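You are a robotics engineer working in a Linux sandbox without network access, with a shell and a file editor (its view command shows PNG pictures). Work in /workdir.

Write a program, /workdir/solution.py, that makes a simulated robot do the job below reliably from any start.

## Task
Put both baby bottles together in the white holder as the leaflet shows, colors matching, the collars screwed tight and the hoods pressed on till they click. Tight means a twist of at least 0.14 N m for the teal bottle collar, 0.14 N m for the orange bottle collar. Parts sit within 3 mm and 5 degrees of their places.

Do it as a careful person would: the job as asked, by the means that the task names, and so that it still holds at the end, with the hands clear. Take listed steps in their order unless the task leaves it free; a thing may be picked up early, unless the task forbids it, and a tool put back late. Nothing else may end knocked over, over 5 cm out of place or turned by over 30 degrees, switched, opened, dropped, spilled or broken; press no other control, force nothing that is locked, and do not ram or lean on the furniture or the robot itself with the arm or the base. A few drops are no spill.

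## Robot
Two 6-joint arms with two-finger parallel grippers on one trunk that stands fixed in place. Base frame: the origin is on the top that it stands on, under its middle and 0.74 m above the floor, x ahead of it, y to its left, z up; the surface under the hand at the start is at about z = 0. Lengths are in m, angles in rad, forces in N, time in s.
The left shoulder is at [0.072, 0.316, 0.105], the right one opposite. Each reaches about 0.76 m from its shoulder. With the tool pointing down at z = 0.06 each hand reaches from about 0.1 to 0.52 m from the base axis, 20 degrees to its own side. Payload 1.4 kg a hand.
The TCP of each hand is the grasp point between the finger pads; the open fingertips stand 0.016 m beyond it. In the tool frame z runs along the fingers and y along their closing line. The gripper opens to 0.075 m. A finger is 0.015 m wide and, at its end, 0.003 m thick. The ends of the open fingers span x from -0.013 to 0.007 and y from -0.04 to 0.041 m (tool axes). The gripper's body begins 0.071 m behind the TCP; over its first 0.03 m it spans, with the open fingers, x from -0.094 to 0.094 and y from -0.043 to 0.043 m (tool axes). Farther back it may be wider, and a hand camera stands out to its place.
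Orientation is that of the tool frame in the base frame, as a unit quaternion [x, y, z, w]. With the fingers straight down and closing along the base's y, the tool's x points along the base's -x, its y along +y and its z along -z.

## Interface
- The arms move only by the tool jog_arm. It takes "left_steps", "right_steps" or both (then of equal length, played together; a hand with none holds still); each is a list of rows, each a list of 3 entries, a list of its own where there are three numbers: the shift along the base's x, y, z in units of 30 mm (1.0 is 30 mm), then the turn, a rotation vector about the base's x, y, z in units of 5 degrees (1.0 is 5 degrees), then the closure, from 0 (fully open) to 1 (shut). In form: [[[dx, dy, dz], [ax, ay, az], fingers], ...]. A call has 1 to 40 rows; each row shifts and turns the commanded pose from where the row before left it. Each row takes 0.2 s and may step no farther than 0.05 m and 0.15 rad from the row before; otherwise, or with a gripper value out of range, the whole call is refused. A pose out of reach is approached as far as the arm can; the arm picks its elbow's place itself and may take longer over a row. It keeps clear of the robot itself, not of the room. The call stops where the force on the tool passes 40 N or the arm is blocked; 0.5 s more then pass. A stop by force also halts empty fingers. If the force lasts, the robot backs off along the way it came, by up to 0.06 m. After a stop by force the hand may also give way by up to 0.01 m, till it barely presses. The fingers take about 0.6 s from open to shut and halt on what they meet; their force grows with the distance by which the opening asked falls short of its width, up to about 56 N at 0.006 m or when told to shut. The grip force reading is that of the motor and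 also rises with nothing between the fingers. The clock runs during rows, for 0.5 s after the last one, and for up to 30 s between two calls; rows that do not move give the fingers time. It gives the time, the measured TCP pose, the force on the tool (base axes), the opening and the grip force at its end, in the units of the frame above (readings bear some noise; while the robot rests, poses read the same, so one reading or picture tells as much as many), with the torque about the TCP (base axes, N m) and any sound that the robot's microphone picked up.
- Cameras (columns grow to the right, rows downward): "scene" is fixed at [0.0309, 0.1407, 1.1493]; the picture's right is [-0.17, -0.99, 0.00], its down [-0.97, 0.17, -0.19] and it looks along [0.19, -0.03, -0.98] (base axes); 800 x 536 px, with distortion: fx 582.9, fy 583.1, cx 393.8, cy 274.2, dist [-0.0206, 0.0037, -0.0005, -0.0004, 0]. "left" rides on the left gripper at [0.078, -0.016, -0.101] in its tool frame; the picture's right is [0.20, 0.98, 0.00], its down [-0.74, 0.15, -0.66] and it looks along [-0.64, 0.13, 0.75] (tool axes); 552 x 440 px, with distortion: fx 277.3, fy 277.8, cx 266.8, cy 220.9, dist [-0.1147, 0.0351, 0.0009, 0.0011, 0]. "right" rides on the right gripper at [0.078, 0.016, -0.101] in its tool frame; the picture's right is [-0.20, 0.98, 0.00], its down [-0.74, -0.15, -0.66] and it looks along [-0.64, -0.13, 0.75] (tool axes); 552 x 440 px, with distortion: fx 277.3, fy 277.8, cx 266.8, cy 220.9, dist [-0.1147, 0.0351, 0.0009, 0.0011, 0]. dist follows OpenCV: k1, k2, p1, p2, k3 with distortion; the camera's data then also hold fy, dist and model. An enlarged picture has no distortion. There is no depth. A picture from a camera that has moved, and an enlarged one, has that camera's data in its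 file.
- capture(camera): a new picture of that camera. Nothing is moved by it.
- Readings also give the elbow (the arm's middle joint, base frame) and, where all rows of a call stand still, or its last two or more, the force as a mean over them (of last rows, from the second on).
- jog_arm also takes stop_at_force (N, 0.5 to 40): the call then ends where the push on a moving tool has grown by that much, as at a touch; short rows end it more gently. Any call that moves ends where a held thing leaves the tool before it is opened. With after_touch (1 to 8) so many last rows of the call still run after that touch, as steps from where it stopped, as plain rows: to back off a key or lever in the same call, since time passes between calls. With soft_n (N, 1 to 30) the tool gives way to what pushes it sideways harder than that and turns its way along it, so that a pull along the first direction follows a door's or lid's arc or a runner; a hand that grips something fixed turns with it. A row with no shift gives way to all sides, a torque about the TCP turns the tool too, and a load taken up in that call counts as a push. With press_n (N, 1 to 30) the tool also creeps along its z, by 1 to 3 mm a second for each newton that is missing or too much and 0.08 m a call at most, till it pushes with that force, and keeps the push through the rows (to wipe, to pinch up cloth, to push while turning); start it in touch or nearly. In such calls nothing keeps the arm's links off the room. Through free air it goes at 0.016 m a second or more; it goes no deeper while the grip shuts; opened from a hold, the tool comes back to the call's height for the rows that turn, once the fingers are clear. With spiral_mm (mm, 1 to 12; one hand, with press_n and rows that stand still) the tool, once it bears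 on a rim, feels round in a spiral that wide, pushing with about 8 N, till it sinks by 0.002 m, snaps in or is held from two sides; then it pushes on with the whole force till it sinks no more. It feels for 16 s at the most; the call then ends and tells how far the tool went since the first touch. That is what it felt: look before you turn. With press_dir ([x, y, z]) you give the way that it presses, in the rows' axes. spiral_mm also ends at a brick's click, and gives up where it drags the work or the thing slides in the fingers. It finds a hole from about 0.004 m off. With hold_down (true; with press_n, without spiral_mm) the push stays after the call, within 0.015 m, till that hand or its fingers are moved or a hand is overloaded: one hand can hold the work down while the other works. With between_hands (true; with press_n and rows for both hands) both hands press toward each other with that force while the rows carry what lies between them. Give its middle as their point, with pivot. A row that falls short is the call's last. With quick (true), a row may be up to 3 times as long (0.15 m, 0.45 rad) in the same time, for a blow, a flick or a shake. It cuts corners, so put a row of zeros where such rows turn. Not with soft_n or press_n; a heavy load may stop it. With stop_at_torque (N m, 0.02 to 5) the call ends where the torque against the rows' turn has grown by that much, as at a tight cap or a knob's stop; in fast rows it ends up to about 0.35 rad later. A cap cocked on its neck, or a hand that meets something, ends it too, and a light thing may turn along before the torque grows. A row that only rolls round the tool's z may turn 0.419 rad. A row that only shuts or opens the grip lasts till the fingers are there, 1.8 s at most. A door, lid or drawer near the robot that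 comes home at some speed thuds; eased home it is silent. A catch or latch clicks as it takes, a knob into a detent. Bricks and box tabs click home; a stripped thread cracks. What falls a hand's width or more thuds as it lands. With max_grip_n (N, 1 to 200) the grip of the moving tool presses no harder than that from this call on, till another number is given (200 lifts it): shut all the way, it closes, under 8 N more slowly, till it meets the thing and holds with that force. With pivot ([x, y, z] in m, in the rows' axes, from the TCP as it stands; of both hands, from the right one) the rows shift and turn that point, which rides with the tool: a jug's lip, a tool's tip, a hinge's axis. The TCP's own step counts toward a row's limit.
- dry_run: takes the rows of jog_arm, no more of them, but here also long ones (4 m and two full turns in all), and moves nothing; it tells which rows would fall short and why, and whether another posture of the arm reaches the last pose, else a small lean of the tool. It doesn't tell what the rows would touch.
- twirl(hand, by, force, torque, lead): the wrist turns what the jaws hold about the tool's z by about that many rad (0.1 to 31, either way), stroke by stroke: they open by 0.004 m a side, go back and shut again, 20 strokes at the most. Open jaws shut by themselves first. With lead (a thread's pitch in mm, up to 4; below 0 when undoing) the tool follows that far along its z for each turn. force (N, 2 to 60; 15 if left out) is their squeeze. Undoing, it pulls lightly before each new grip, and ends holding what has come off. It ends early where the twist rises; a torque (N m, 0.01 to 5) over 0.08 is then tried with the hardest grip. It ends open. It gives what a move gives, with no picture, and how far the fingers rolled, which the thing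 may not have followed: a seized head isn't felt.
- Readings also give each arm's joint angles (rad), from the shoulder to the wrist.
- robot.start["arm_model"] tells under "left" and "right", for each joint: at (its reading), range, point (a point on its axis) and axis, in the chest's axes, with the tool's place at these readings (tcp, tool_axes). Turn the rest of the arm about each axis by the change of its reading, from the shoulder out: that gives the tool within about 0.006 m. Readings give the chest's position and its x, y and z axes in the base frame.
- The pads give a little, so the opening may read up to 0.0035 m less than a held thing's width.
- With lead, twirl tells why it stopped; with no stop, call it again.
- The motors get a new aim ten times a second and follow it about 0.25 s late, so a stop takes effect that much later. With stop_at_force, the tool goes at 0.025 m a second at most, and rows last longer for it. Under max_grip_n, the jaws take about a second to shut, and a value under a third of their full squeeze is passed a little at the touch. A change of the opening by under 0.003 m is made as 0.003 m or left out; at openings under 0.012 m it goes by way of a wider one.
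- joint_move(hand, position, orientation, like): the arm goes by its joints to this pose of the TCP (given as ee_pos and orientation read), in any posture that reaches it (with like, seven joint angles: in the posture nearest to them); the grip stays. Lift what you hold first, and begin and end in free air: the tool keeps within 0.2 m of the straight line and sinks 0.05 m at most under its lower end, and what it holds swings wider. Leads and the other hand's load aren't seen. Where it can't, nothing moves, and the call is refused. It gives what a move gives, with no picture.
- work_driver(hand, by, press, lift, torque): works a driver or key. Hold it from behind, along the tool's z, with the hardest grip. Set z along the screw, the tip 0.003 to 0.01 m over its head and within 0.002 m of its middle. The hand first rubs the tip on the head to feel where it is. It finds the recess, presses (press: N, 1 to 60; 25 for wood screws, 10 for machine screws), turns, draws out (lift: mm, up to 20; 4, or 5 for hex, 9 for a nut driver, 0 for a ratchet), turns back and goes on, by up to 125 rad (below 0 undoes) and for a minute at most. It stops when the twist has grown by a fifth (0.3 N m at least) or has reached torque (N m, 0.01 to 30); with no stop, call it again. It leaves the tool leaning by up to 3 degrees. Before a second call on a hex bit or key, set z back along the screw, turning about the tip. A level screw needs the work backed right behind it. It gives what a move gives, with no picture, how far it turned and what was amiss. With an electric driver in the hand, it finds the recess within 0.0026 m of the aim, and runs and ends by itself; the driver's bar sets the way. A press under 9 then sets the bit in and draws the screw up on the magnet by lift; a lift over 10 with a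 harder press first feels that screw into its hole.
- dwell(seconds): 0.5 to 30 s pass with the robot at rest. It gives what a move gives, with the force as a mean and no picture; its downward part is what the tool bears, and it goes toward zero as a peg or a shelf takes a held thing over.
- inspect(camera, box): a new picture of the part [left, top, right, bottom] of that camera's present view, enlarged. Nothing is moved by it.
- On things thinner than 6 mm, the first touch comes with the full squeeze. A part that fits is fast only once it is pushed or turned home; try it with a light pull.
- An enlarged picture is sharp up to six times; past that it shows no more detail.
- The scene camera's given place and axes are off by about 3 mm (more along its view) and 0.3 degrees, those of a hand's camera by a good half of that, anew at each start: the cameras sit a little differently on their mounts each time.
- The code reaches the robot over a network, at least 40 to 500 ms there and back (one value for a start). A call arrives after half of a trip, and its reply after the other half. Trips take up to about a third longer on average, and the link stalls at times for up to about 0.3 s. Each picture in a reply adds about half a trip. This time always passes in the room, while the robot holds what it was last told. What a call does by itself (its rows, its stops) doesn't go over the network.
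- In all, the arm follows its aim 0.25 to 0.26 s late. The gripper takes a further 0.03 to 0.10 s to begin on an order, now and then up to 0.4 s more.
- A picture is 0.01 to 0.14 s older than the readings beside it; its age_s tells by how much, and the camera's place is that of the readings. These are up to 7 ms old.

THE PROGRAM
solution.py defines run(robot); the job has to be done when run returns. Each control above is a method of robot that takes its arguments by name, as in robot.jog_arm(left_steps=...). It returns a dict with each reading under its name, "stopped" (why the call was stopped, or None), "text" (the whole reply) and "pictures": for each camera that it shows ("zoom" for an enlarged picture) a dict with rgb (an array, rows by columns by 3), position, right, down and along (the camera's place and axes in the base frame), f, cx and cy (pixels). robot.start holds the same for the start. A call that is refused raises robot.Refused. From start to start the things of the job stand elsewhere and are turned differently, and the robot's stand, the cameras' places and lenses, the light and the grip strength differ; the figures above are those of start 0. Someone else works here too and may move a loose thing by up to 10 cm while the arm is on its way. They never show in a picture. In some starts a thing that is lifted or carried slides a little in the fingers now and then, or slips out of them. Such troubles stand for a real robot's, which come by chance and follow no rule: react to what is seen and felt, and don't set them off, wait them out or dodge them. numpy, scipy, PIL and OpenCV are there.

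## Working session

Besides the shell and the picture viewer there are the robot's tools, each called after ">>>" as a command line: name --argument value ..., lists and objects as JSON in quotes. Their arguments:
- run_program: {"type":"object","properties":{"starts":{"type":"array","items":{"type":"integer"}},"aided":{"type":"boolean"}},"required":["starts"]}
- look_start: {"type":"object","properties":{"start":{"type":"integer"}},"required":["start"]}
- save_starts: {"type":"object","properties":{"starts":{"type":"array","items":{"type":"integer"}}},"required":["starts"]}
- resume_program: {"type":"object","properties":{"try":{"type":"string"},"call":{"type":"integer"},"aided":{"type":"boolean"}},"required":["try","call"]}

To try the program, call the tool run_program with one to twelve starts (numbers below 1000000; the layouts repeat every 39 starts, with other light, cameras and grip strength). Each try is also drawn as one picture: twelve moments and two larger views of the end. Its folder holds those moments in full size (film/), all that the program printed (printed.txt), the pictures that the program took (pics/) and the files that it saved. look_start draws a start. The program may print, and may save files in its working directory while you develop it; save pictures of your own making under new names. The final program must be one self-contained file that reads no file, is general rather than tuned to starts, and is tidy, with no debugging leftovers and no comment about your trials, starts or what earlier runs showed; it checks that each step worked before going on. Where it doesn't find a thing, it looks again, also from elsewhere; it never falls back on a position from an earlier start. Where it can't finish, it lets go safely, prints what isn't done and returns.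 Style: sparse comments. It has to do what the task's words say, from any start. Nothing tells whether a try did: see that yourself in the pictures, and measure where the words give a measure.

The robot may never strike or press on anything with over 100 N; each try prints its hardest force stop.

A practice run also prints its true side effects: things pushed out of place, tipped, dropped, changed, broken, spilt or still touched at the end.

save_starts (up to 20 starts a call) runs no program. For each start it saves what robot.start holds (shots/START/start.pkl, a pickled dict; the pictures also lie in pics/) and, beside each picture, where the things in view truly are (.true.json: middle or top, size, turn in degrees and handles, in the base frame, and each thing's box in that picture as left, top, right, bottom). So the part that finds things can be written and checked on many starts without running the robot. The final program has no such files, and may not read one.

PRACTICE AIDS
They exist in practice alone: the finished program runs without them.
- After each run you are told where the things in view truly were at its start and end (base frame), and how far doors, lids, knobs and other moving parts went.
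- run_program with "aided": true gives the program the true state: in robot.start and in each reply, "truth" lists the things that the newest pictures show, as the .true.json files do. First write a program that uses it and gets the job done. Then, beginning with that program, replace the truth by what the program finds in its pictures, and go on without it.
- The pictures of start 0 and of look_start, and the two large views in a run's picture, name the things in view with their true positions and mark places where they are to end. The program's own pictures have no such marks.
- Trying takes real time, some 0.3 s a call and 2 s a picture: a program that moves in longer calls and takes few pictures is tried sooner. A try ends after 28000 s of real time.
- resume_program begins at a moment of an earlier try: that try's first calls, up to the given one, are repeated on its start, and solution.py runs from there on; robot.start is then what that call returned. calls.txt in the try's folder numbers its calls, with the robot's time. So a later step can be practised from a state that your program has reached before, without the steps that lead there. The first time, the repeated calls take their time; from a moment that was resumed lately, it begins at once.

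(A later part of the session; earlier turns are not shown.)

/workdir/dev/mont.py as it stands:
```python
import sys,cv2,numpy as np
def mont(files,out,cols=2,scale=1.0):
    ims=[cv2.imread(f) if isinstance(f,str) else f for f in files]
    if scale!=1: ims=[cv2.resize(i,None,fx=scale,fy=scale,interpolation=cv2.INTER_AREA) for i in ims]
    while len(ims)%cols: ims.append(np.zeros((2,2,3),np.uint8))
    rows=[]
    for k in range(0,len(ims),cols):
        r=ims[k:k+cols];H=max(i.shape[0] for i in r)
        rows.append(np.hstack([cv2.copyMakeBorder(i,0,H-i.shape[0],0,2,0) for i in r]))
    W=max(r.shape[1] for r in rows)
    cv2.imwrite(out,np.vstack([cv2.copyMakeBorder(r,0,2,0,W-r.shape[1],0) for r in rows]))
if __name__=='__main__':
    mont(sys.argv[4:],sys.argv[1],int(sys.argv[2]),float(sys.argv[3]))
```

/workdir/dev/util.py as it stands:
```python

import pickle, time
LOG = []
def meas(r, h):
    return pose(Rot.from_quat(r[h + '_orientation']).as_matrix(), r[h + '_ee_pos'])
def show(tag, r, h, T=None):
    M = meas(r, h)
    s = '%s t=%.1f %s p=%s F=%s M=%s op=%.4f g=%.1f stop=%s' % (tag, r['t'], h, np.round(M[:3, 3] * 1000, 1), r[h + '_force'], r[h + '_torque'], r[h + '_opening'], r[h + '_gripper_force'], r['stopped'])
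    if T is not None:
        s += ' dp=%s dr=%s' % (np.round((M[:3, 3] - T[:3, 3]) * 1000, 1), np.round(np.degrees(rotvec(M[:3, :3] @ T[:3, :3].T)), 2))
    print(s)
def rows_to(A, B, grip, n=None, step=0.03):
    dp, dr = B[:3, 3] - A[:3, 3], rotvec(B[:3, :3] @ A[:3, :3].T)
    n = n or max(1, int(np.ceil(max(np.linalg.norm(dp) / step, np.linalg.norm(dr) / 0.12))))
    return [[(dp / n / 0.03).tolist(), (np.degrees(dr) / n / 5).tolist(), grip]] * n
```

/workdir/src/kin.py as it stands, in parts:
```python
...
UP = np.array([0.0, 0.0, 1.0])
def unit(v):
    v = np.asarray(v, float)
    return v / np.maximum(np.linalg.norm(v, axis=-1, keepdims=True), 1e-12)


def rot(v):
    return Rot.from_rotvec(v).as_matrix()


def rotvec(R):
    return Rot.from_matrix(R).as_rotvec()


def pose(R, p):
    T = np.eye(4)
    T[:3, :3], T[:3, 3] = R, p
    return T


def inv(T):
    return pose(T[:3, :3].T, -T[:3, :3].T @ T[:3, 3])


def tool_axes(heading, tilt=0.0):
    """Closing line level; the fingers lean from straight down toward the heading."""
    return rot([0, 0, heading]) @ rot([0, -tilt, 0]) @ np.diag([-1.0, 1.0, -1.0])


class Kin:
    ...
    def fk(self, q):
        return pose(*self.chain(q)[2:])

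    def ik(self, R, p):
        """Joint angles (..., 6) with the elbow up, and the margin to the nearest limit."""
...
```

View /workdir/v/a.png

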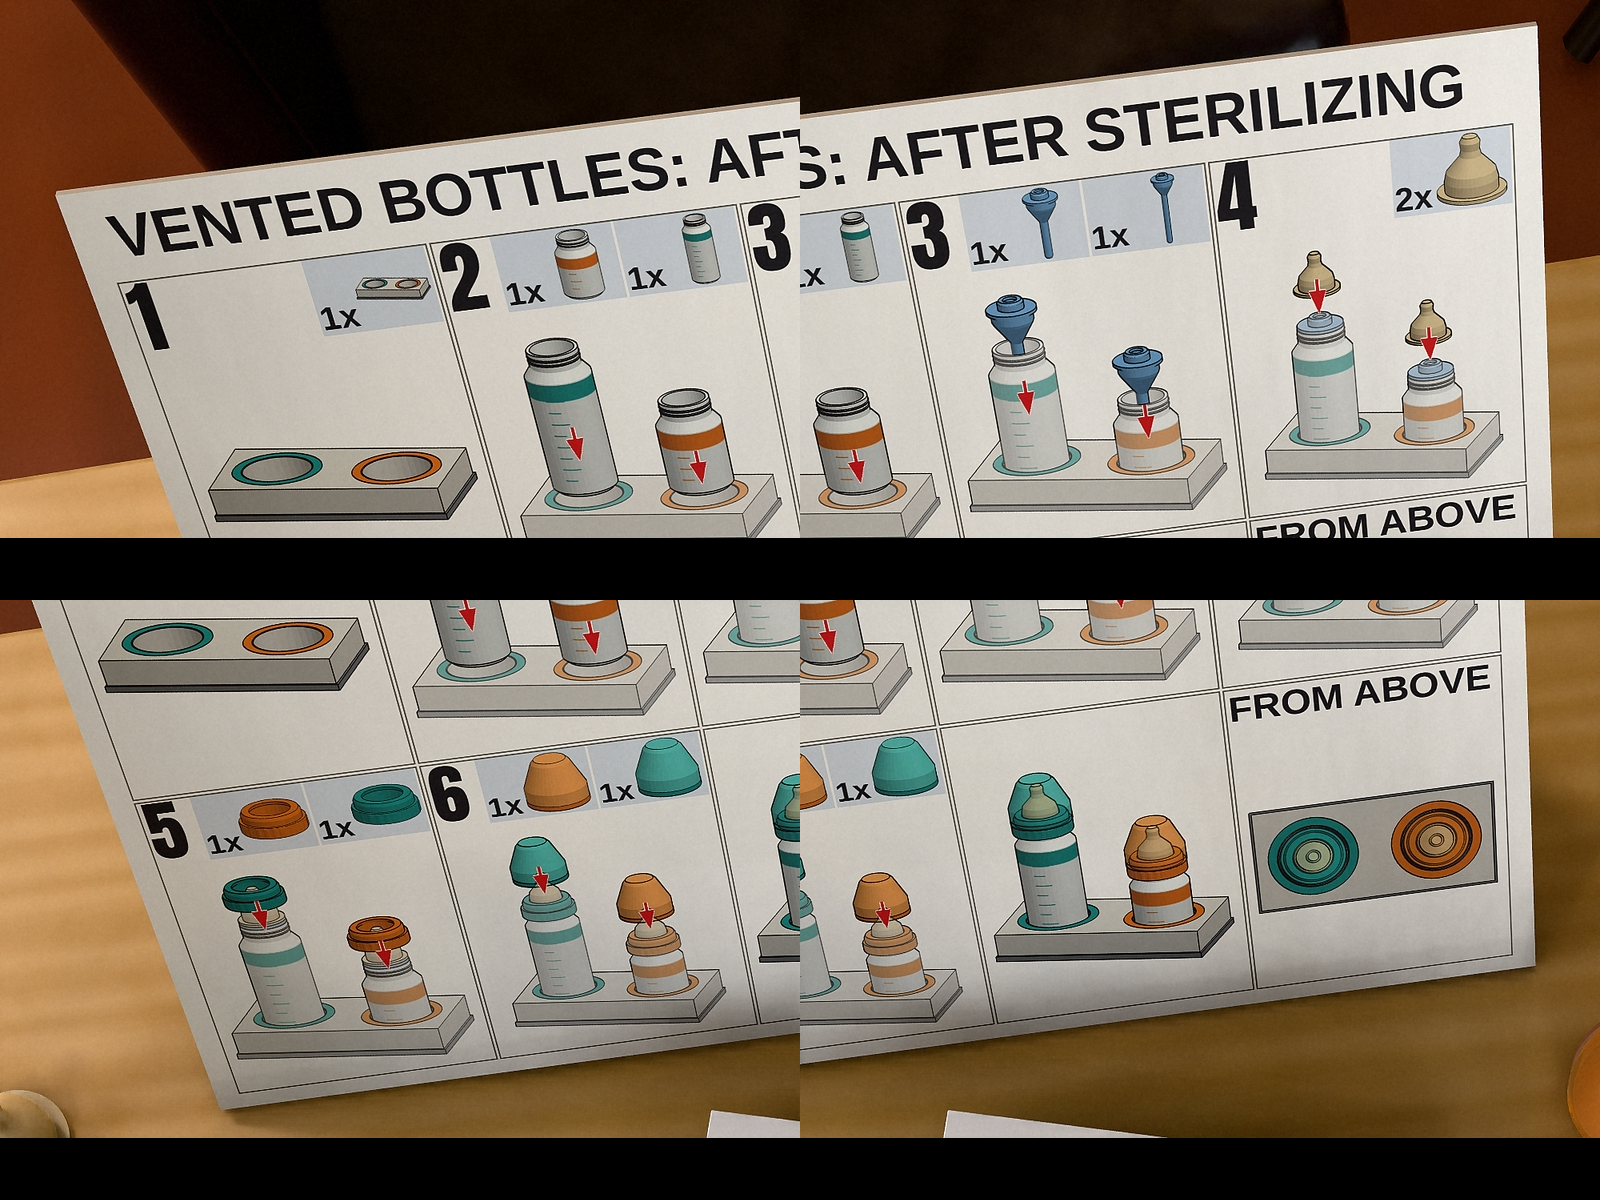

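```bash
cd /workdir; p=runs/005_start0/pics; python3 dev/mont.py v/a.png 3 0.9 $p/037*.png $p/038*.png $p/044*.png $p/039*.png $p/042*.png
```

```text
(no output)
```

View /workdir/v/a.png

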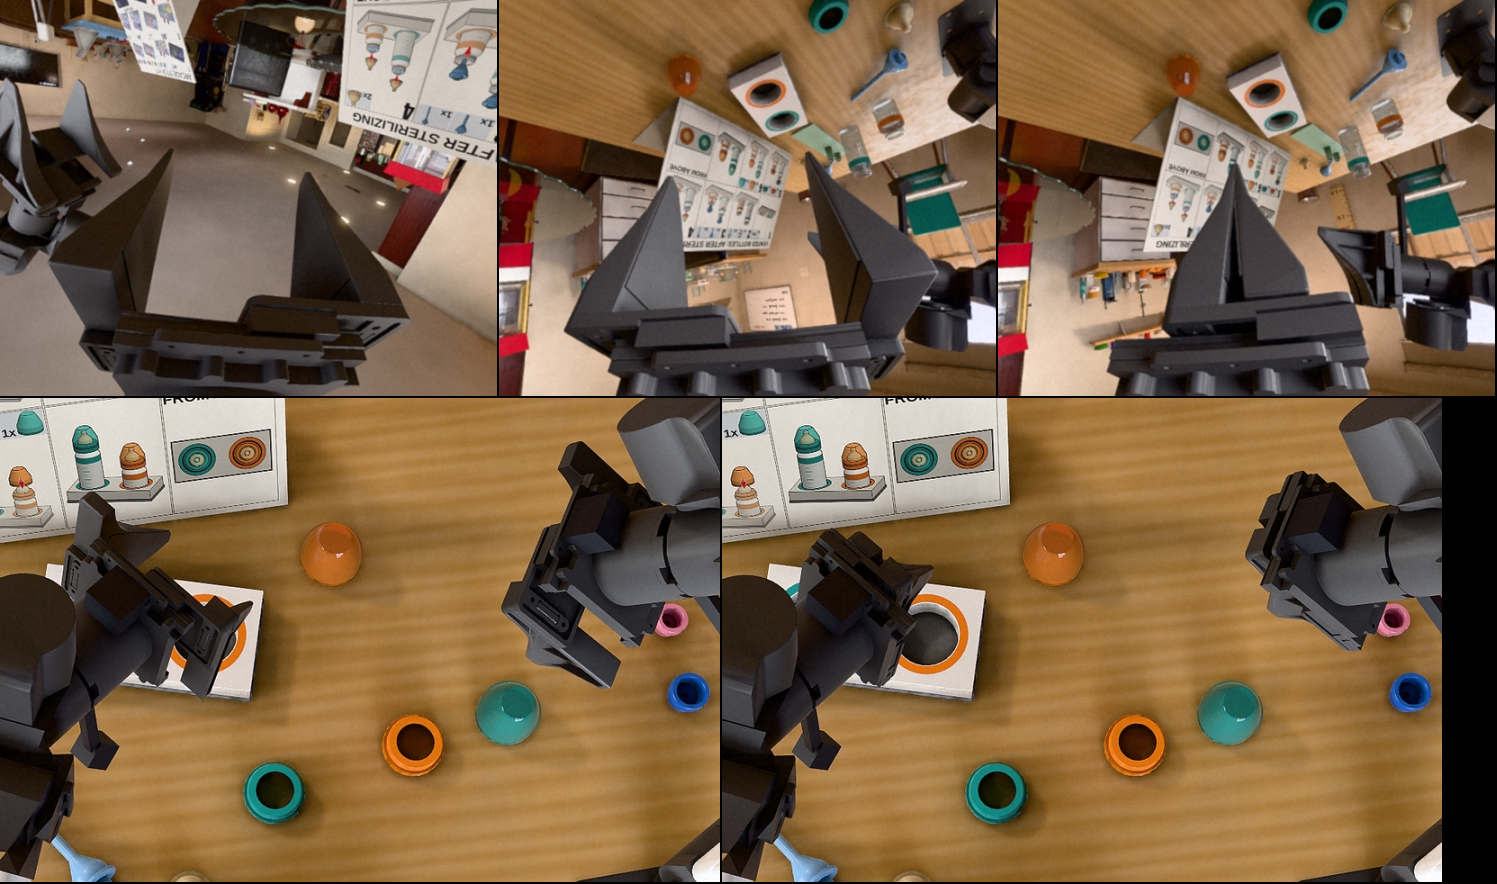

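```bash
cd /workdir; cat >> dev/util.py <<'E'
def cam_proj(pic, P):
    d = np.atleast_2d(P) - pic['position']
    x, y, z = d @ pic['right'], d @ pic['down'], d @ pic['along']
    x, y = x / z, y / z
    if 'dist' in pic:
        k1, k2, p1, p2, _ = pic['dist']; r2 = x * x + y * y; g = 1 + k1 * r2 + k2 * r2 * r2
        x, y = x * g + 2 * p1 * x * y + p2 * (r2 + 2 * x * x), y * g + p1 * (r2 + 2 * y * y) + 2 * p2 * x * y
    return np.stack([pic['f'] * x + pic['cx'], pic.get('fy', pic['f']) * y + pic['cy']], -1), z
class Dev:
    def __init__(self, robot):
        self.robot = robot; self.r = robot.start
        self.K = {h: Kin(h) for h in ('left', 'right')}
        self.C = {h: meas(self.r, h) for h in self.K}
        self.g = {h: 0 for h in self.K}
        self.pics = robot.start['pictures']
        self.cam = {h: inv(self.C[h]) @ pose(np.stack([self.pics[h][k] for k in ('right', 'down', 'along')], 1), self.pics[h]['position']) for h in self.K}
        self.log = []
    def q(self, h, T=None):
        T = self.C[h] if T is None else T
        return self.K[h].ik(T[:3, :3], T[:3, 3])
    def rows(self, h, rows, **k):
        for i in range(0, len(rows), 40):
            self.r = self.robot.jog_arm(**{h + '_steps': rows[i:i + 40]}, **k)
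        return self.r
    def line(self, h, T, g=None, n=None, step=0.03, **k):
        if g is not None: self.g[h] = g
        r = self.rows(h, rows_to(self.C[h], T, self.g[h], n, step), **k); self.C[h] = T
        show('line', r, h, T); return r
    def joint(self, h, T):
        (q0, _), (q1, m) = self.q(h), self.q(h, T)
        assert m > 0, (q1, m)
        n = 1
        while True:
            Ts = [self.K[h].fk(q0 + (q1 - q0) * i / n) for i in range(n + 1)]
            if all(np.linalg.norm(a[:3, 3] - b[:3, 3]) < .04 and np.linalg.norm(rotvec(b[:3, :3] @ a[:3, :3].T)) < .14 for a, b in zip(Ts, Ts[1:])): break
            n += 1
        r = self.rows(h, [rows_to(a, b, self.g[h], 1)[0] for a, b in zip(Ts, Ts[1:])] + rows_to(T, T, self.g[h]))
        self.C[h] = T; show('joint', r, h, T); return r
    def view(self, c):
        if c == 'scene': return self.pics['scene']
        T = meas(self.r, c) @ self.cam[c]
        return dict(self.pics[c], position=T[:3, 3], right=T[:3, 0], down=T[:3, 1], along=T[:3, 2])
    def zoom(self, c, P, size, tag=''):
        v = self.view(c); uv, z = cam_proj(v, P); u, w = uv[0]; s = size / 2 * v['f'] / z[0]
        H, W = v['rgb'].shape[:2]
        box = [int(max(0, u - s)), int(max(0, w - s)), int(min(W, u + s)), int(min(H, w + s))]
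        try: p = self.robot.inspect(camera=c, box=box)['pictures']['zoom']
        except self.robot.Refused as e: print('refused', box, e); return
        self.log.append(dict(tag=tag, cam=c, pic=p, r={k: v for k, v in self.r.items() if k != 'pictures'}, box=box)); return p
    def cap(self, c, tag=''):
        p = self.robot.capture(camera=c)['pictures'][c]
        self.log.append(dict(tag=tag, cam=c, pic=p, r={k: v for k, v in self.r.items() if k != 'pictures'})); return p
    def save(self):
        pickle.dump(self.log, open('log.pkl', 'wb')); print('\n' * 1500)
E
cat > dev/e2.py <<'E'
def run(robot):
    d = Dev(robot)
    d.joint('right', pose(tool_axes(0, 0.7), [0.38, -0.3, 0.3]))
    s = d.pics['scene']['position']
    P = np.array([0.40, -0.08, 0.5]); c = unit(s - P)
    z = unit(np.cross(np.cross(c, [0.8, 0.6, 0]), c))
    for name, R in (('top', np.stack([-c, np.cross(z, -c), z], 1)), ('side', np.stack([np.cross(c, z), c, z], 1))):
        print(d.q('right', pose(R, P)))
        d.joint('right', pose(R, P))
        d.zoom('scene', P - 0.09 * z, 0.3, name); d.zoom('scene', P - 0.03 * z, 0.12, name)
    d.zoom('scene', P - 0.25 * z, 0.5, name)
    d.joint('right', pose(tool_axes(0, 0.7), [0.38, -0.3, 0.3]))
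    def side(h, P, head, dist, z, size, tag, tilt=0.75):
        T = pose(tool_axes(head, tilt), [P[0] - dist * np.cos(head), P[1] - dist * np.sin(head), z])
        U = T.copy(); U[2, 3] = 0.24
        d.joint(h, U); d.line(h, T); d.zoom(h, P, size, tag); d.line(h, U)
    side('right', [0.434, -0.045, 0.024], 0.8, 0.08, 0.04, 0.075, 'hood')
    d.joint('right', pose(tool_axes(0, 0.7), [0.38, -0.3, 0.3]))
    d.save()
E
cat src/kin.py dev/util.py dev/e2.py > solution.py
```

```text
(no output)
```

>>> run_program --starts '[0]' --aided true

```text
start 0: the program ran to its end; ended at 21 s after 14 calls; force stops 0; side effects: none; picture: runs/006_start0/film.png
truly, at the start (base frame, m): bottle holder middle [0.385, 0.137, 0.016], turned -107.0 degrees; tall baby bottle middle [0.329, 0.425, 0.07], turned -85.0 degrees; long vent tube middle [0.214, 0.253, 0.013], turned -54.0 degrees; wide teat middle [0.504, 0.487, 0.019], turned 59.0 degrees; short baby bottle middle [0.224, 0.384, 0.045], turned 131.0 degrees; short vent tube middle [0.462, 0.589, 0.017], turned 135.0 degrees; wide teat middle [0.141, 0.14, 0.019], turned -16.0 degrees; teal bottle collar middle [0.219, 0.049, 0.01], turned 161.0 degrees; teal bottle hood middle [0.256, -0.176, 0.024], turned -146.0 degrees; orange bottle collar middle [0.241, -0.085, 0.01], turned -75.0 degrees; orange bottle hood middle [0.434, -0.045, 0.024], turned 85.0 degrees; pink button rim middle [0.315, -0.34, 0.012], turned -90.0 degrees; orange button rim middle [0.385, -0.41, 0.012], turned -90.0 degrees; red button rim middle [0.315, -0.41, 0.012], turned -90.0 degrees; blue button rim middle [0.245, -0.34, 0.012], turned -90.0 degrees; green button rim middle [0.385, -0.48, 0.012], turned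 -90.0 degrees
truly, at the end (base frame, m): bottle holder middle [0.385, 0.137, 0.016], turned -107.0 degrees; tall baby bottle middle [0.329, 0.425, 0.07], turned -85.0 degrees; long vent tube middle [0.214, 0.253, 0.013], turned -54.0 degrees; wide teat middle [0.504, 0.487, 0.019], turned 59.0 degrees; short baby bottle middle [0.224, 0.384, 0.045], turned 131.0 degrees; short vent tube middle [0.462, 0.589, 0.017], turned 135.0 degrees; wide teat middle [0.141, 0.14, 0.019], turned -16.0 degrees; teal bottle collar middle [0.219, 0.049, 0.01], turned 161.0 degrees; teal bottle hood middle [0.256, -0.176, 0.024], turned -146.0 degrees; orange bottle collar middle [0.241, -0.085, 0.01], turned -75.0 degrees; orange bottle hood middle [0.336, -0.042, 0.024], turned 77.0 degrees; drying stand middle [0.41, 0.435, 0.023], turned -90.0 degrees; pink button rim middle [0.315, -0.34, 0.012], turned -90.0 degrees; orange button rim middle [0.385, -0.41, 0.012], turned -90.0 degrees; red button rim middle [0.315, -0.41, 0.012], turned -90.0 degrees; blue button rim middle [0.245, -0.34, 0.012], turned -90.0 degrees
332772,  1.13338628,
        1.09569087]), np.float64(0.9633091349020337))
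joint t=8.8 right p=[399.7 -79.7 500.5] F=[-1.6, -0.1, -3.7] M=[0.0, -0.02, -0.05] op=0.0750 g=0.1 stop=None dp=[-0.3  0.3  0.5] dr=[-0.35 -0.15 -0.07]
joint t=12.7 right p=[ 380.5 -301.4  301.5] F=[-2.5, -0.5, -3.5] M=[-0.01, -0.02, -0.01] op=0.0750 g=0.0 stop=None dp=[ 0.5 -1.4  1.5] dr=[ 0.04  0.23 -0.11]
joint t=14.8 right p=[ 381.1 -103.5  240.1] F=[0.0, -0.1, 1.0] M=[-0.02, 0.06, 0.0] op=0.0750 g=0.1 stop=None dp=[ 2.8 -1.1  0.1] dr=[-0.18  0.12 -0.21]
line t=16.9 right p=[ 381.5 -101.2   39.3] F=[-2.1, -0.5, 1.0] M=[-0.03, 0.07, -0.04] op=0.0750 g=0.0 stop=None dp=[ 3.2  1.2 -0.7] dr=[-0.04  0.07 -0.19]
line t=19.2 right p=[ 379.1 -104.1  238.5] F=[-2.8, -2.3, -1.8] M=[0.02, -0.05, 0.03] op=0.0750 g=0.0 stop=None dp=[ 0.8 -1.7 -1.5] dr=[-0.04  0.02  0.18]
joint t=21.3 right p=[ 380.2 -300.9  298.5] F=[1.1, -0.7, 2.8] M=[0.01, 0.0, 0.0] op=0.0750 g=0.0 stop=None dp=[ 0.2 -0.9 -1.5] dr=[-0.19 -0.13  0.18]
```

```bash
cd /workdir; d=$(ls -d runs/* | tail -1); echo $d; grep . $d/printed.txt | cut -c1-200; ls $d $d/pics
```

```text
runs/006_start0
joint t=1.8 right p=[ 380.7 -301.8  299.7] F=[-0.3, 0.4, -2.4] M=[0.01, 0.02, 0.0] op=0.0750 g=0.0 stop=None dp=[ 0.7 -1.8 -0.3] dr=[ 0.08  0.38 -0.22]
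(array([ 0.54182787, -0.27867649,  1.52615149,  0.14002621,  1.36128893,
       -0.52139919]), np.float64(0.9859814929894879))
joint t=4.9 right p=[399.9 -78.6 500.5] F=[0.4, -0.1, -0.8] M=[0.01, 0.02, 0.02] op=0.0750 g=0.1 stop=None dp=[-0.1  1.4  0.5] dr=[-0.23  0.45 -0.18]
(array([ 0.30976105, -0.23172015,  1.56108086,  0.04332772,  1.13338628,
        1.09569087]), np.float64(0.9633091349020337))
joint t=8.8 right p=[399.7 -79.7 500.5] F=[-1.6, -0.1, -3.7] M=[0.0, -0.02, -0.05] op=0.0750 g=0.1 stop=None dp=[-0.3  0.3  0.5] dr=[-0.35 -0.15 -0.07]
joint t=12.7 right p=[ 380.5 -301.4  301.5] F=[-2.5, -0.5, -3.5] M=[-0.01, -0.02, -0.01] op=0.0750 g=0.0 stop=None dp=[ 0.5 -1.4  1.5] dr=[ 0.04  0.23 -0.11]
joint t=14.8 right p=[ 381.1 -103.5  240.1] F=[0.0, -0.1, 1.0] M=[-0.02, 0.06, 0.0] op=0.0750 g=0.1 stop=None dp=[ 2.8 -1.1  0.1] dr=[-0.18  0.12 -0.21]
line t=16.9 right p=[ 381.5 -101.2   39.3] F=[-2.1, -0.5, 1.0] M=[-0.03, 0.07, -0.04] op=0.0750 g=0.0 stop=None dp=[ 3.2  1.2 -0.7] dr=[-0.04  0.07 -0.19]
line t=19.2 right p=[ 379.1 -104.1  238.5] F=[-2.8, -2.3, -1.8] M=[0.02, -0.05, 0.03] op=0.0750 g=0.0 stop=None dp=[ 0.8 -1.7 -1.5] dr=[-0.04  0.02  0.18]
joint t=21.3 right p=[ 380.2 -300.9  298.5] F=[1.1, -0.7, 2.8] M=[0.01, 0.0, 0.0] op=0.0750 g=0.0 stop=None dp=[ 0.2 -0.9 -1.5] dr=[-0.19 -0.13  0.18]
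runs/006_start0:
calls.txt
film
film.png
log.pkl
pics
printed.txt
solution.py

runs/006_start0/pics:
000_left.json
000_left.png
000_right.json
000_right.png
000_scene.json
000_scene.png
003_zoom.json
003_zoom.png
005_zoom.json
005_zoom.png
007_zoom.json
007_zoom.png
008_zoom.json
008_zoom.png
009_zoom.json
009_zoom.png
014_zoom.json
014_zoom.png
```

```bash
cd /workdir; cat > dev/g1.py <<'E'
exec(open('src/kin.py').read()); exec(open('dev/util.py').read())
import sys; sys.path.insert(0,'dev'); from mont import mont
L=pickle.load(open('runs/006_start0/log.pkl','rb'))
out=[]
for e in L:
    im=e['pic']['rgb'][:,:,::-1].copy()
    if e['cam']=='scene':
        T=meas(e['r'],'right'); ax=1 if e['tag']=='top' else 0
        # rectify onto the tool plane
        big=e['box'][2]-e['box'][0]
        half=0.07 if big<150 else 0.16 if big<300 else 0.25
        zc=-0.03 if big<150 else -0.09 if big<300 else -0.25
        n=600; a,z=np.meshgrid(np.linspace(-half,half,n),np.linspace(half,-half,n)+zc)
        P=np.zeros((n*n,3));P[:,ax]=a.ravel();P[:,2]=z.ravel()
        uv,_=cam_proj(e['pic'],P@T[:3,:3].T+T[:3,3])
        im=cv2.remap(im,uv[:,0].reshape(n,n).astype('f4'),uv[:,1].reshape(n,n).astype('f4'),1)
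        im=(255*(im/255.)**0.6).astype('u1')
        st=0.02 if half<.1 else 0.05
        for v in np.arange(-1,1,st):
            u=int((v+half)/2/half*n); cv2.line(im,(u,0),(u,n),(0,255,0),1); cv2.putText(im,'%d'%round(v*1000),(u,12),0,.4,(0,255,255))
            u=int((half+zc-v)/2/half*n); cv2.line(im,(0,u),(n,u),(0,255,0),1); cv2.putText(im,'%d'%round(v*1000),(0,u),0,.4,(0,255,255))
    out.append(im)
mont(out,'v/a.png',3)
E
python3 dev/g1.py
```

```text
(no output)
```

View /workdir/v/a.png

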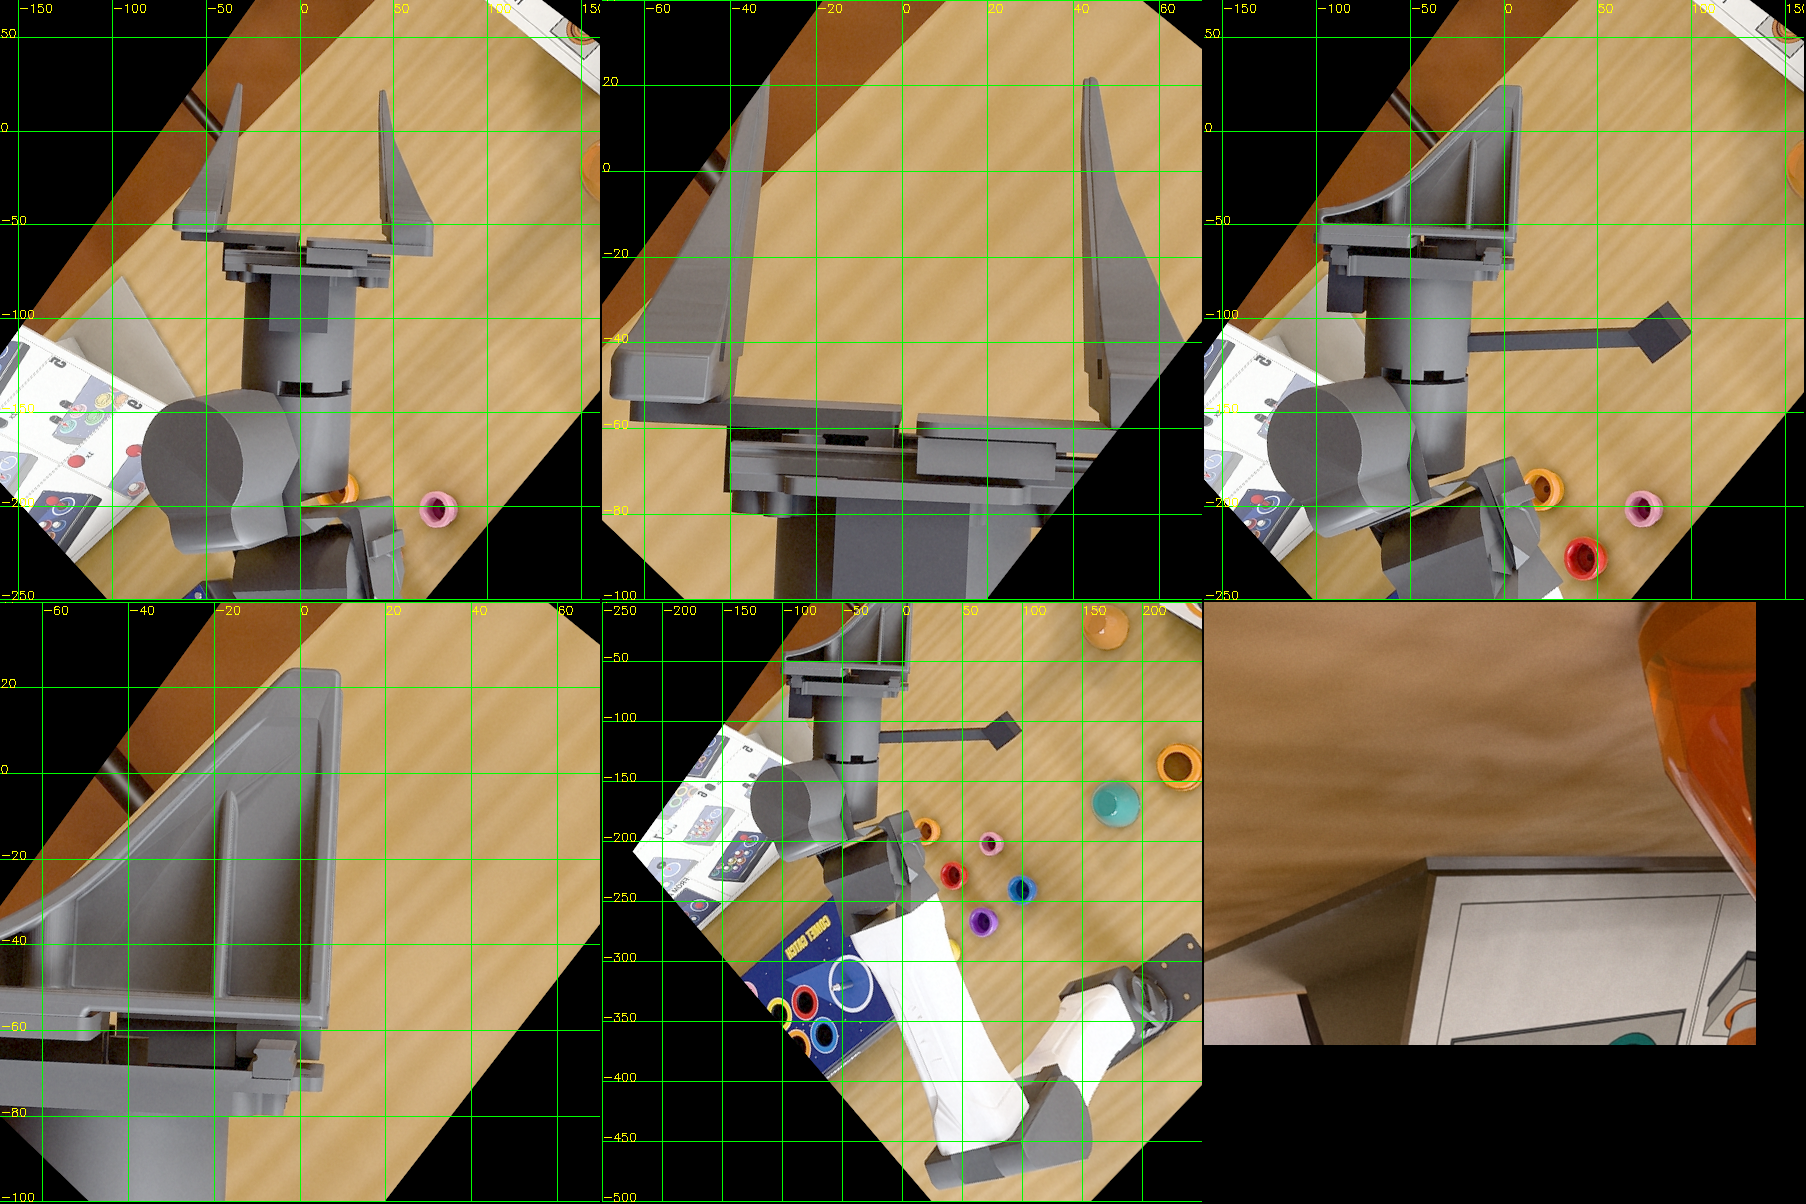

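```bash
cd /workdir; cat > dev/e3.py <<'E'
HP = np.array([[0, .04, .016], [0, -.04, .016], [-.094, .07, -.05], [-.094, -.07, -.05], [.1, 0, -.11], [-.044, 0, -.19], [-.12, 0, -.17]])
def safe(d, h, q):
    T = d.K[h].fk(q); P = HP @ T[:3, :3].T + T[:3, 3]
    return P[:, 2].min() > 0.17 and (P[:, 0] < 0.42 + 0.6 * P[:, 2]).all() and np.hypot(P[:, 0], P[:, 1]).min() > 0.11 and P[:, 0].min() > 0.03 and (P[:, 1] * d.K[h].s).max() < 0.2
def run(robot):
    d = Dev(robot)
    rng = np.random.default_rng(1)
    hold = [o for o in robot.start['truth'] if o['name'] == 'bottle holder'][0]
    c = np.array(hold['centre']); a = np.radians(hold['yaw'])
    corners = np.array([[x, y, .016] for x in (-.1, .1) for y in (-.05, .05)]) @ rot([0, 0, a]).T + c
    home = {}
    for h in d.K:
        T = d.C[h].copy(); T[2, 3] = 0.22; T[:3, :3] = rot(np.cross(T[:3, 3] - d.K[h].base, UP) / np.linalg.norm(np.cross(T[:3, 3] - d.K[h].base, UP)) * 0.5) @ T[:3, :3]
        d.line(h, T)
        home[h] = d.K[h].fk([-0.7, -0.5, 1.5, 1.2, 1.57, 0]); d.joint(h, home[h])
    d.zoom('scene', c, 0.3, 'scene')
    for h in d.K:
        n = 0
        for it in range(200000):
            q = rng.uniform([-0.6, -1.2, 0.6, 0.2, 0.5, -2], [1.3, 1.0, 2.8, 1.5, 2.6, 2])
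            if not safe(d, h, q): continue
            T = d.K[h].fk(q); Tc = T @ d.cam[h]
            v = dict(d.pics[h], position=Tc[:3, 3], right=Tc[:3, 0], down=Tc[:3, 1], along=Tc[:3, 2])
            uv, z = cam_proj(v, corners)
            if z.min() < 0.1 or z.max() > 0.5 or uv[:, 0].min() < 25 or uv[:, 0].max() > 525 or uv[:, 1].min() < 20 or uv[:, 1].max() > 165: continue
            q0 = d.q(h)[0]
            if d.q(h, T)[1] < 0.03 or not all(safe(d, h, q0 + (q - q0) * t) for t in np.linspace(0.05, 1, 20)): continue
            d.joint(h, T)
            box = [int(max(0, uv[:, 0].min() - 30)), int(max(0, uv[:, 1].min() - 30)), int(min(552, uv[:, 0].max() + 30)), int(uv[:, 1].max() + 30)]
            p = robot.inspect(camera=h, box=box)
            d.log.append(dict(tag='cal', cam=h, pic=p['pictures']['zoom'], r={k: v for k, v in d.r.items() if k != 'pictures'}, q0=q0, truth=p.get('truth')))
            n += 1
            if n == 30: break
        d.joint(h, home[h])
    d.zoom('scene', c, 0.3, 'scene')
    d.save()
E
sed -i "s/print('\\\\n' \* 1500)/print(' ' * 3000)/" dev/util.py; tail -2 dev/util.py; cat src/kin.py dev/util.py dev/e3.py > solution.py
```

```text
    def save(self):
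        pickle.dump(self.log, open('log.pkl', 'wb')); print(' ' * 3000)
```

>>> run_program --starts '[29,38]' --aided true

```text
start 29: the program ran to its end; ended at 197 s after 128 calls; force stops 0; side effects: none; picture: runs/007_start29/film.png
truly, at the start (base frame, m): bottle holder middle [0.295, 0.0, 0.016], turned -90.0 degrees; tall baby bottle middle [0.515, 0.304, 0.07], turned 81.0 degrees; long vent tube middle [0.307, 0.231, 0.013], turned -25.0 degrees; wide teat middle [0.191, 0.272, 0.019], turned -156.0 degrees; short baby bottle middle [0.2, 0.178, 0.045], turned -98.0 degrees; short vent tube middle [0.445, 0.179, 0.017], turned -97.0 degrees; wide teat middle [0.281, -0.206, 0.019], turned 121.0 degrees; teal bottle collar middle [0.373, -0.19, 0.01], turned -124.0 degrees; teal bottle hood middle [0.43, -0.289, 0.024], turned -23.0 degrees; orange bottle collar middle [0.165, -0.016, 0.01], turned -132.0 degrees; orange bottle hood middle [0.189, -0.346, 0.024], turned 86.0 degrees; drying stand middle [0.41, 0.235, 0.023], turned -90.0 degrees; pink button rim middle [0.315, -0.54, 0.012], turned -90.0 degrees; blue button rim middle [0.245, -0.54, 0.012], turned -90.0 degrees; orange button rim middle [0.385, -0.61, 0.012], turned -90.0 degrees; red button rim middle [0.315, -0.61, 0.012], turned -90.0 degrees
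truly, at the end (base frame, m): bottle holder middle [0.295, 0.0, 0.016], turned -90.0 degrees; tall baby bottle middle [0.515, 0.304, 0.07], turned 81.0 degrees; long vent tube middle [0.307, 0.231, 0.013], turned -25.0 degrees; wide teat middle [0.191, 0.272, 0.019], turned -156.0 degrees; short baby bottle middle [0.2, 0.178, 0.045], turned -98.0 degrees; short vent tube middle [0.445, 0.179, 0.017], turned -97.0 degrees; wide teat middle [0.281, -0.206, 0.019], turned 121.0 degrees; teal bottle collar middle [0.373, -0.19, 0.01], turned -124.0 degrees; teal bottle hood middle [0.43, -0.289, 0.024], turned -23.0 degrees; orange bottle collar middle [0.165, -0.016, 0.01], turned -132.0 degrees; orange bottle hood middle [0.189, -0.346, 0.024], turned 86.0 degrees; pink button rim middle [0.315, -0.54, 0.012], turned -90.0 degrees; purple button rim middle [0.245, -0.61, 0.012], turned -90.0 degrees; orange button rim middle [0.385, -0.61, 0.012], turned -90.0 degrees; green button rim middle [0.385, -0.68, 0.012], turned -90.0 degrees; drying stand middle [0.41, 0.235, 0.023], turned -90.0 degrees

start 38: the program ran to its end; ended at 163 s after 128 calls; force stops 0; side effects: none; picture: runs/007_start38/film.png
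truly, at the start (base frame, m): bottle holder middle [0.285, 0.016, 0.016], turned -89.0 degrees; tall baby bottle middle [0.312, 0.46, 0.07], turned 114.0 degrees; long vent tube middle [0.301, 0.261, 0.013], turned -117.0 degrees; wide teat middle [0.412, 0.025, 0.019], turned 153.0 degrees; short baby bottle middle [0.12, -0.017, 0.045], turned 83.0 degrees; short vent tube middle [0.581, 0.263, 0.013], turned -85.0 degrees; wide teat middle [0.06, 0.157, 0.019], turned 174.0 degrees; teal bottle collar middle [0.269, -0.326, 0.01], turned 18.0 degrees; teal bottle hood middle [0.395, -0.067, 0.024], turned 67.0 degrees; orange bottle collar middle [0.123, 0.066, 0.01], turned -178.0 degrees; orange bottle hood middle [0.225, -0.183, 0.024], turned 157.0 degrees; drying stand middle [0.41, 0.235, 0.023], turned -90.0 degrees; pink button rim middle [0.315, -0.54, 0.012], turned -90.0 degrees; blue button rim middle [0.245, -0.54, 0.012], turned -90.0 degrees; leaflet middle [0.576, -0.03, 0.133], turned -88.0 degrees; orange button rim middle [0.385, -0.61, 0.012], turned -90.0 degrees
truly, at the end (base frame, m): bottle holder middle [0.285, 0.016, 0.016], turned -89.0 degrees; tall baby bottle middle [0.312, 0.46, 0.07], turned 114.0 degrees; long vent tube middle [0.301, 0.261, 0.013], turned -117.0 degrees; wide teat middle [0.412, 0.025, 0.019], turned 153.0 degrees; short baby bottle middle [0.12, -0.017, 0.045], turned 83.0 degrees; short vent tube middle [0.581, 0.263, 0.013], turned -85.0 degrees; wide teat middle [0.06, 0.157, 0.019], turned 174.0 degrees; teal bottle collar middle [0.269, -0.326, 0.01], turned 18.0 degrees; teal bottle hood middle [0.395, -0.067, 0.024], turned 67.0 degrees; orange bottle collar middle [0.123, 0.066, 0.01], turned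 -178.0 degrees; orange bottle hood middle [0.225, -0.183, 0.024], turned 157.0 degrees; blue button rim middle [0.245, -0.54, 0.012], turned -90.0 degrees; pink button rim middle [0.315, -0.54, 0.012], turned -90.0 degrees; purple button rim middle [0.245, -0.61, 0.012], turned -90.0 degrees; red button rim middle [0.315, -0.61, 0.012], turned -90.0 degrees; orange button rim middle [0.385, -0.61, 0.012], turned -90.0 degrees
```

```bash
cd /workdir; ls runs; ls runs/*start29/pics | wc -l
```

```text
003_start0
004_start11
005_start0
006_start0
007_start29
007_start38
130
```

```bash
cd /workdir; cat > dev/col.py <<'E'
exec(open('src/kin.py').read()); exec(open('dev/util.py').read())
import json,collections
S=collections.defaultdict(list)
for s in range(39):
    d=pickle.load(open(f'shots/{s}/start.pkl','rb'))
    for c in ('scene','left','right'):
        p=d['pictures'][c]; im=p['rgb'].astype('f4')
        if c!='scene': continue
        for o in json.load(open(f'shots/{s}/pics/000_{c}.true.json'))['things']:
            if 'box' not in o: continue
            P=np.array(o['centre'],float); n=o['name']
            if 'collar' in n: P=P+[0.021,0,0.01]
            elif 'tube' in n or 'baby' in n or 'rim' in n or 'leaf' in n: continue
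            elif 'holder' in n: P=P+[0,0,.016]
            elif 'stand' in n: P=P+[0,-.06,-.017]
            a=np.linspace(0,6.28,24); ring=P+np.stack([np.cos(a),np.sin(a),0*a],1)*(0.05 if 'holder' not in n else .12); ring[:,2]=0
            uv,_=cam_proj(p,np.vstack([P,ring])); uv=uv.round().astype(int)
            if uv.min()<1 or uv[:,0].max()>798 or uv[:,1].max()>534: continue
            col=im[uv[0,1]-1:uv[0,1]+2,uv[0,0]-1:uv[0,0]+2].mean((0,1)); tb=np.median(im[uv[1:,1],uv[1:,0]],0)
            f=lambda c:np.array([np.log((c[0]+8)/(c[1]+8)),np.log((c[2]+8)/(c[1]+8)),np.log(c[1]+8)])
            S[n].append(np.r_[f(col),f(col)-f(tb)]); S['table'].append(np.r_[f(tb),tb/100])
np.set_printoptions(precision=2,suppress=True,linewidth=200)
for k,v in S.items(): print('%-22s'%k,len(v),*np.percentile(v,[15,50,85],axis=0))
E
python3 dev/col.py; p=runs/007_start29/pics; python3 dev/mont.py v/a.png 4 0.7 $(ls $p/*zoom.png | sed -n '2,5p;34,37p')
```

```text
bottle holder          39 [ 0.05 -0.12  5.08 -0.28  0.53  0.51] [ 0.09 -0.08  5.26 -0.25  0.68  0.62] [ 0.12 -0.03  5.37 -0.22  0.77  0.68]
table                  299 [ 0.2  -0.88  4.52  1.19  0.84  0.3 ] [ 0.32 -0.71  4.69  1.4   1.01  0.45] [ 0.37 -0.5   4.88  1.68  1.24  0.71]
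wide teat              74 [ 0.12 -0.56  4.62 -0.21  0.07 -0.16] [ 0.16 -0.3   5.01 -0.15  0.34  0.32] [ 0.27 -0.23  5.26 -0.01  0.57  0.61]
teal bottle collar     38 [-1.25 -0.53  4.26 -1.55  0.15 -0.31] [-0.84 -0.14  4.68 -1.11  0.52 -0.01] [-0.01 -0.07  4.91 -0.35  0.69  0.2 ]
teal bottle hood       38 [-1.41 -0.18  4.45 -1.75  0.49 -0.24] [-1.26 -0.12  4.55 -1.57  0.6  -0.14] [-0.92 -0.06  4.74 -1.22  0.73 -0.03]
orange bottle collar   39 [ 0.48 -1.63  3.88  0.1  -0.8  -0.65] [ 0.6  -1.38  4.54  0.27 -0.56 -0.1 ] [ 0.68 -1.09  4.67  0.36 -0.36  0.02]
orange bottle hood     39 [ 0.46 -1.58  4.19  0.15 -0.7  -0.48] [ 0.64 -1.23  4.34  0.31 -0.48 -0.3 ] [ 0.7  -0.44  4.56  0.34  0.18 -0.02]
drying stand           32 [-0.15 -0.26  4.78 -0.3   0.01  0.06] [-0.11 -0.22  5.03 -0.21  0.18  0.17] [-0.05 -0.13  5.23 -0.09  0.4   0.27]
```

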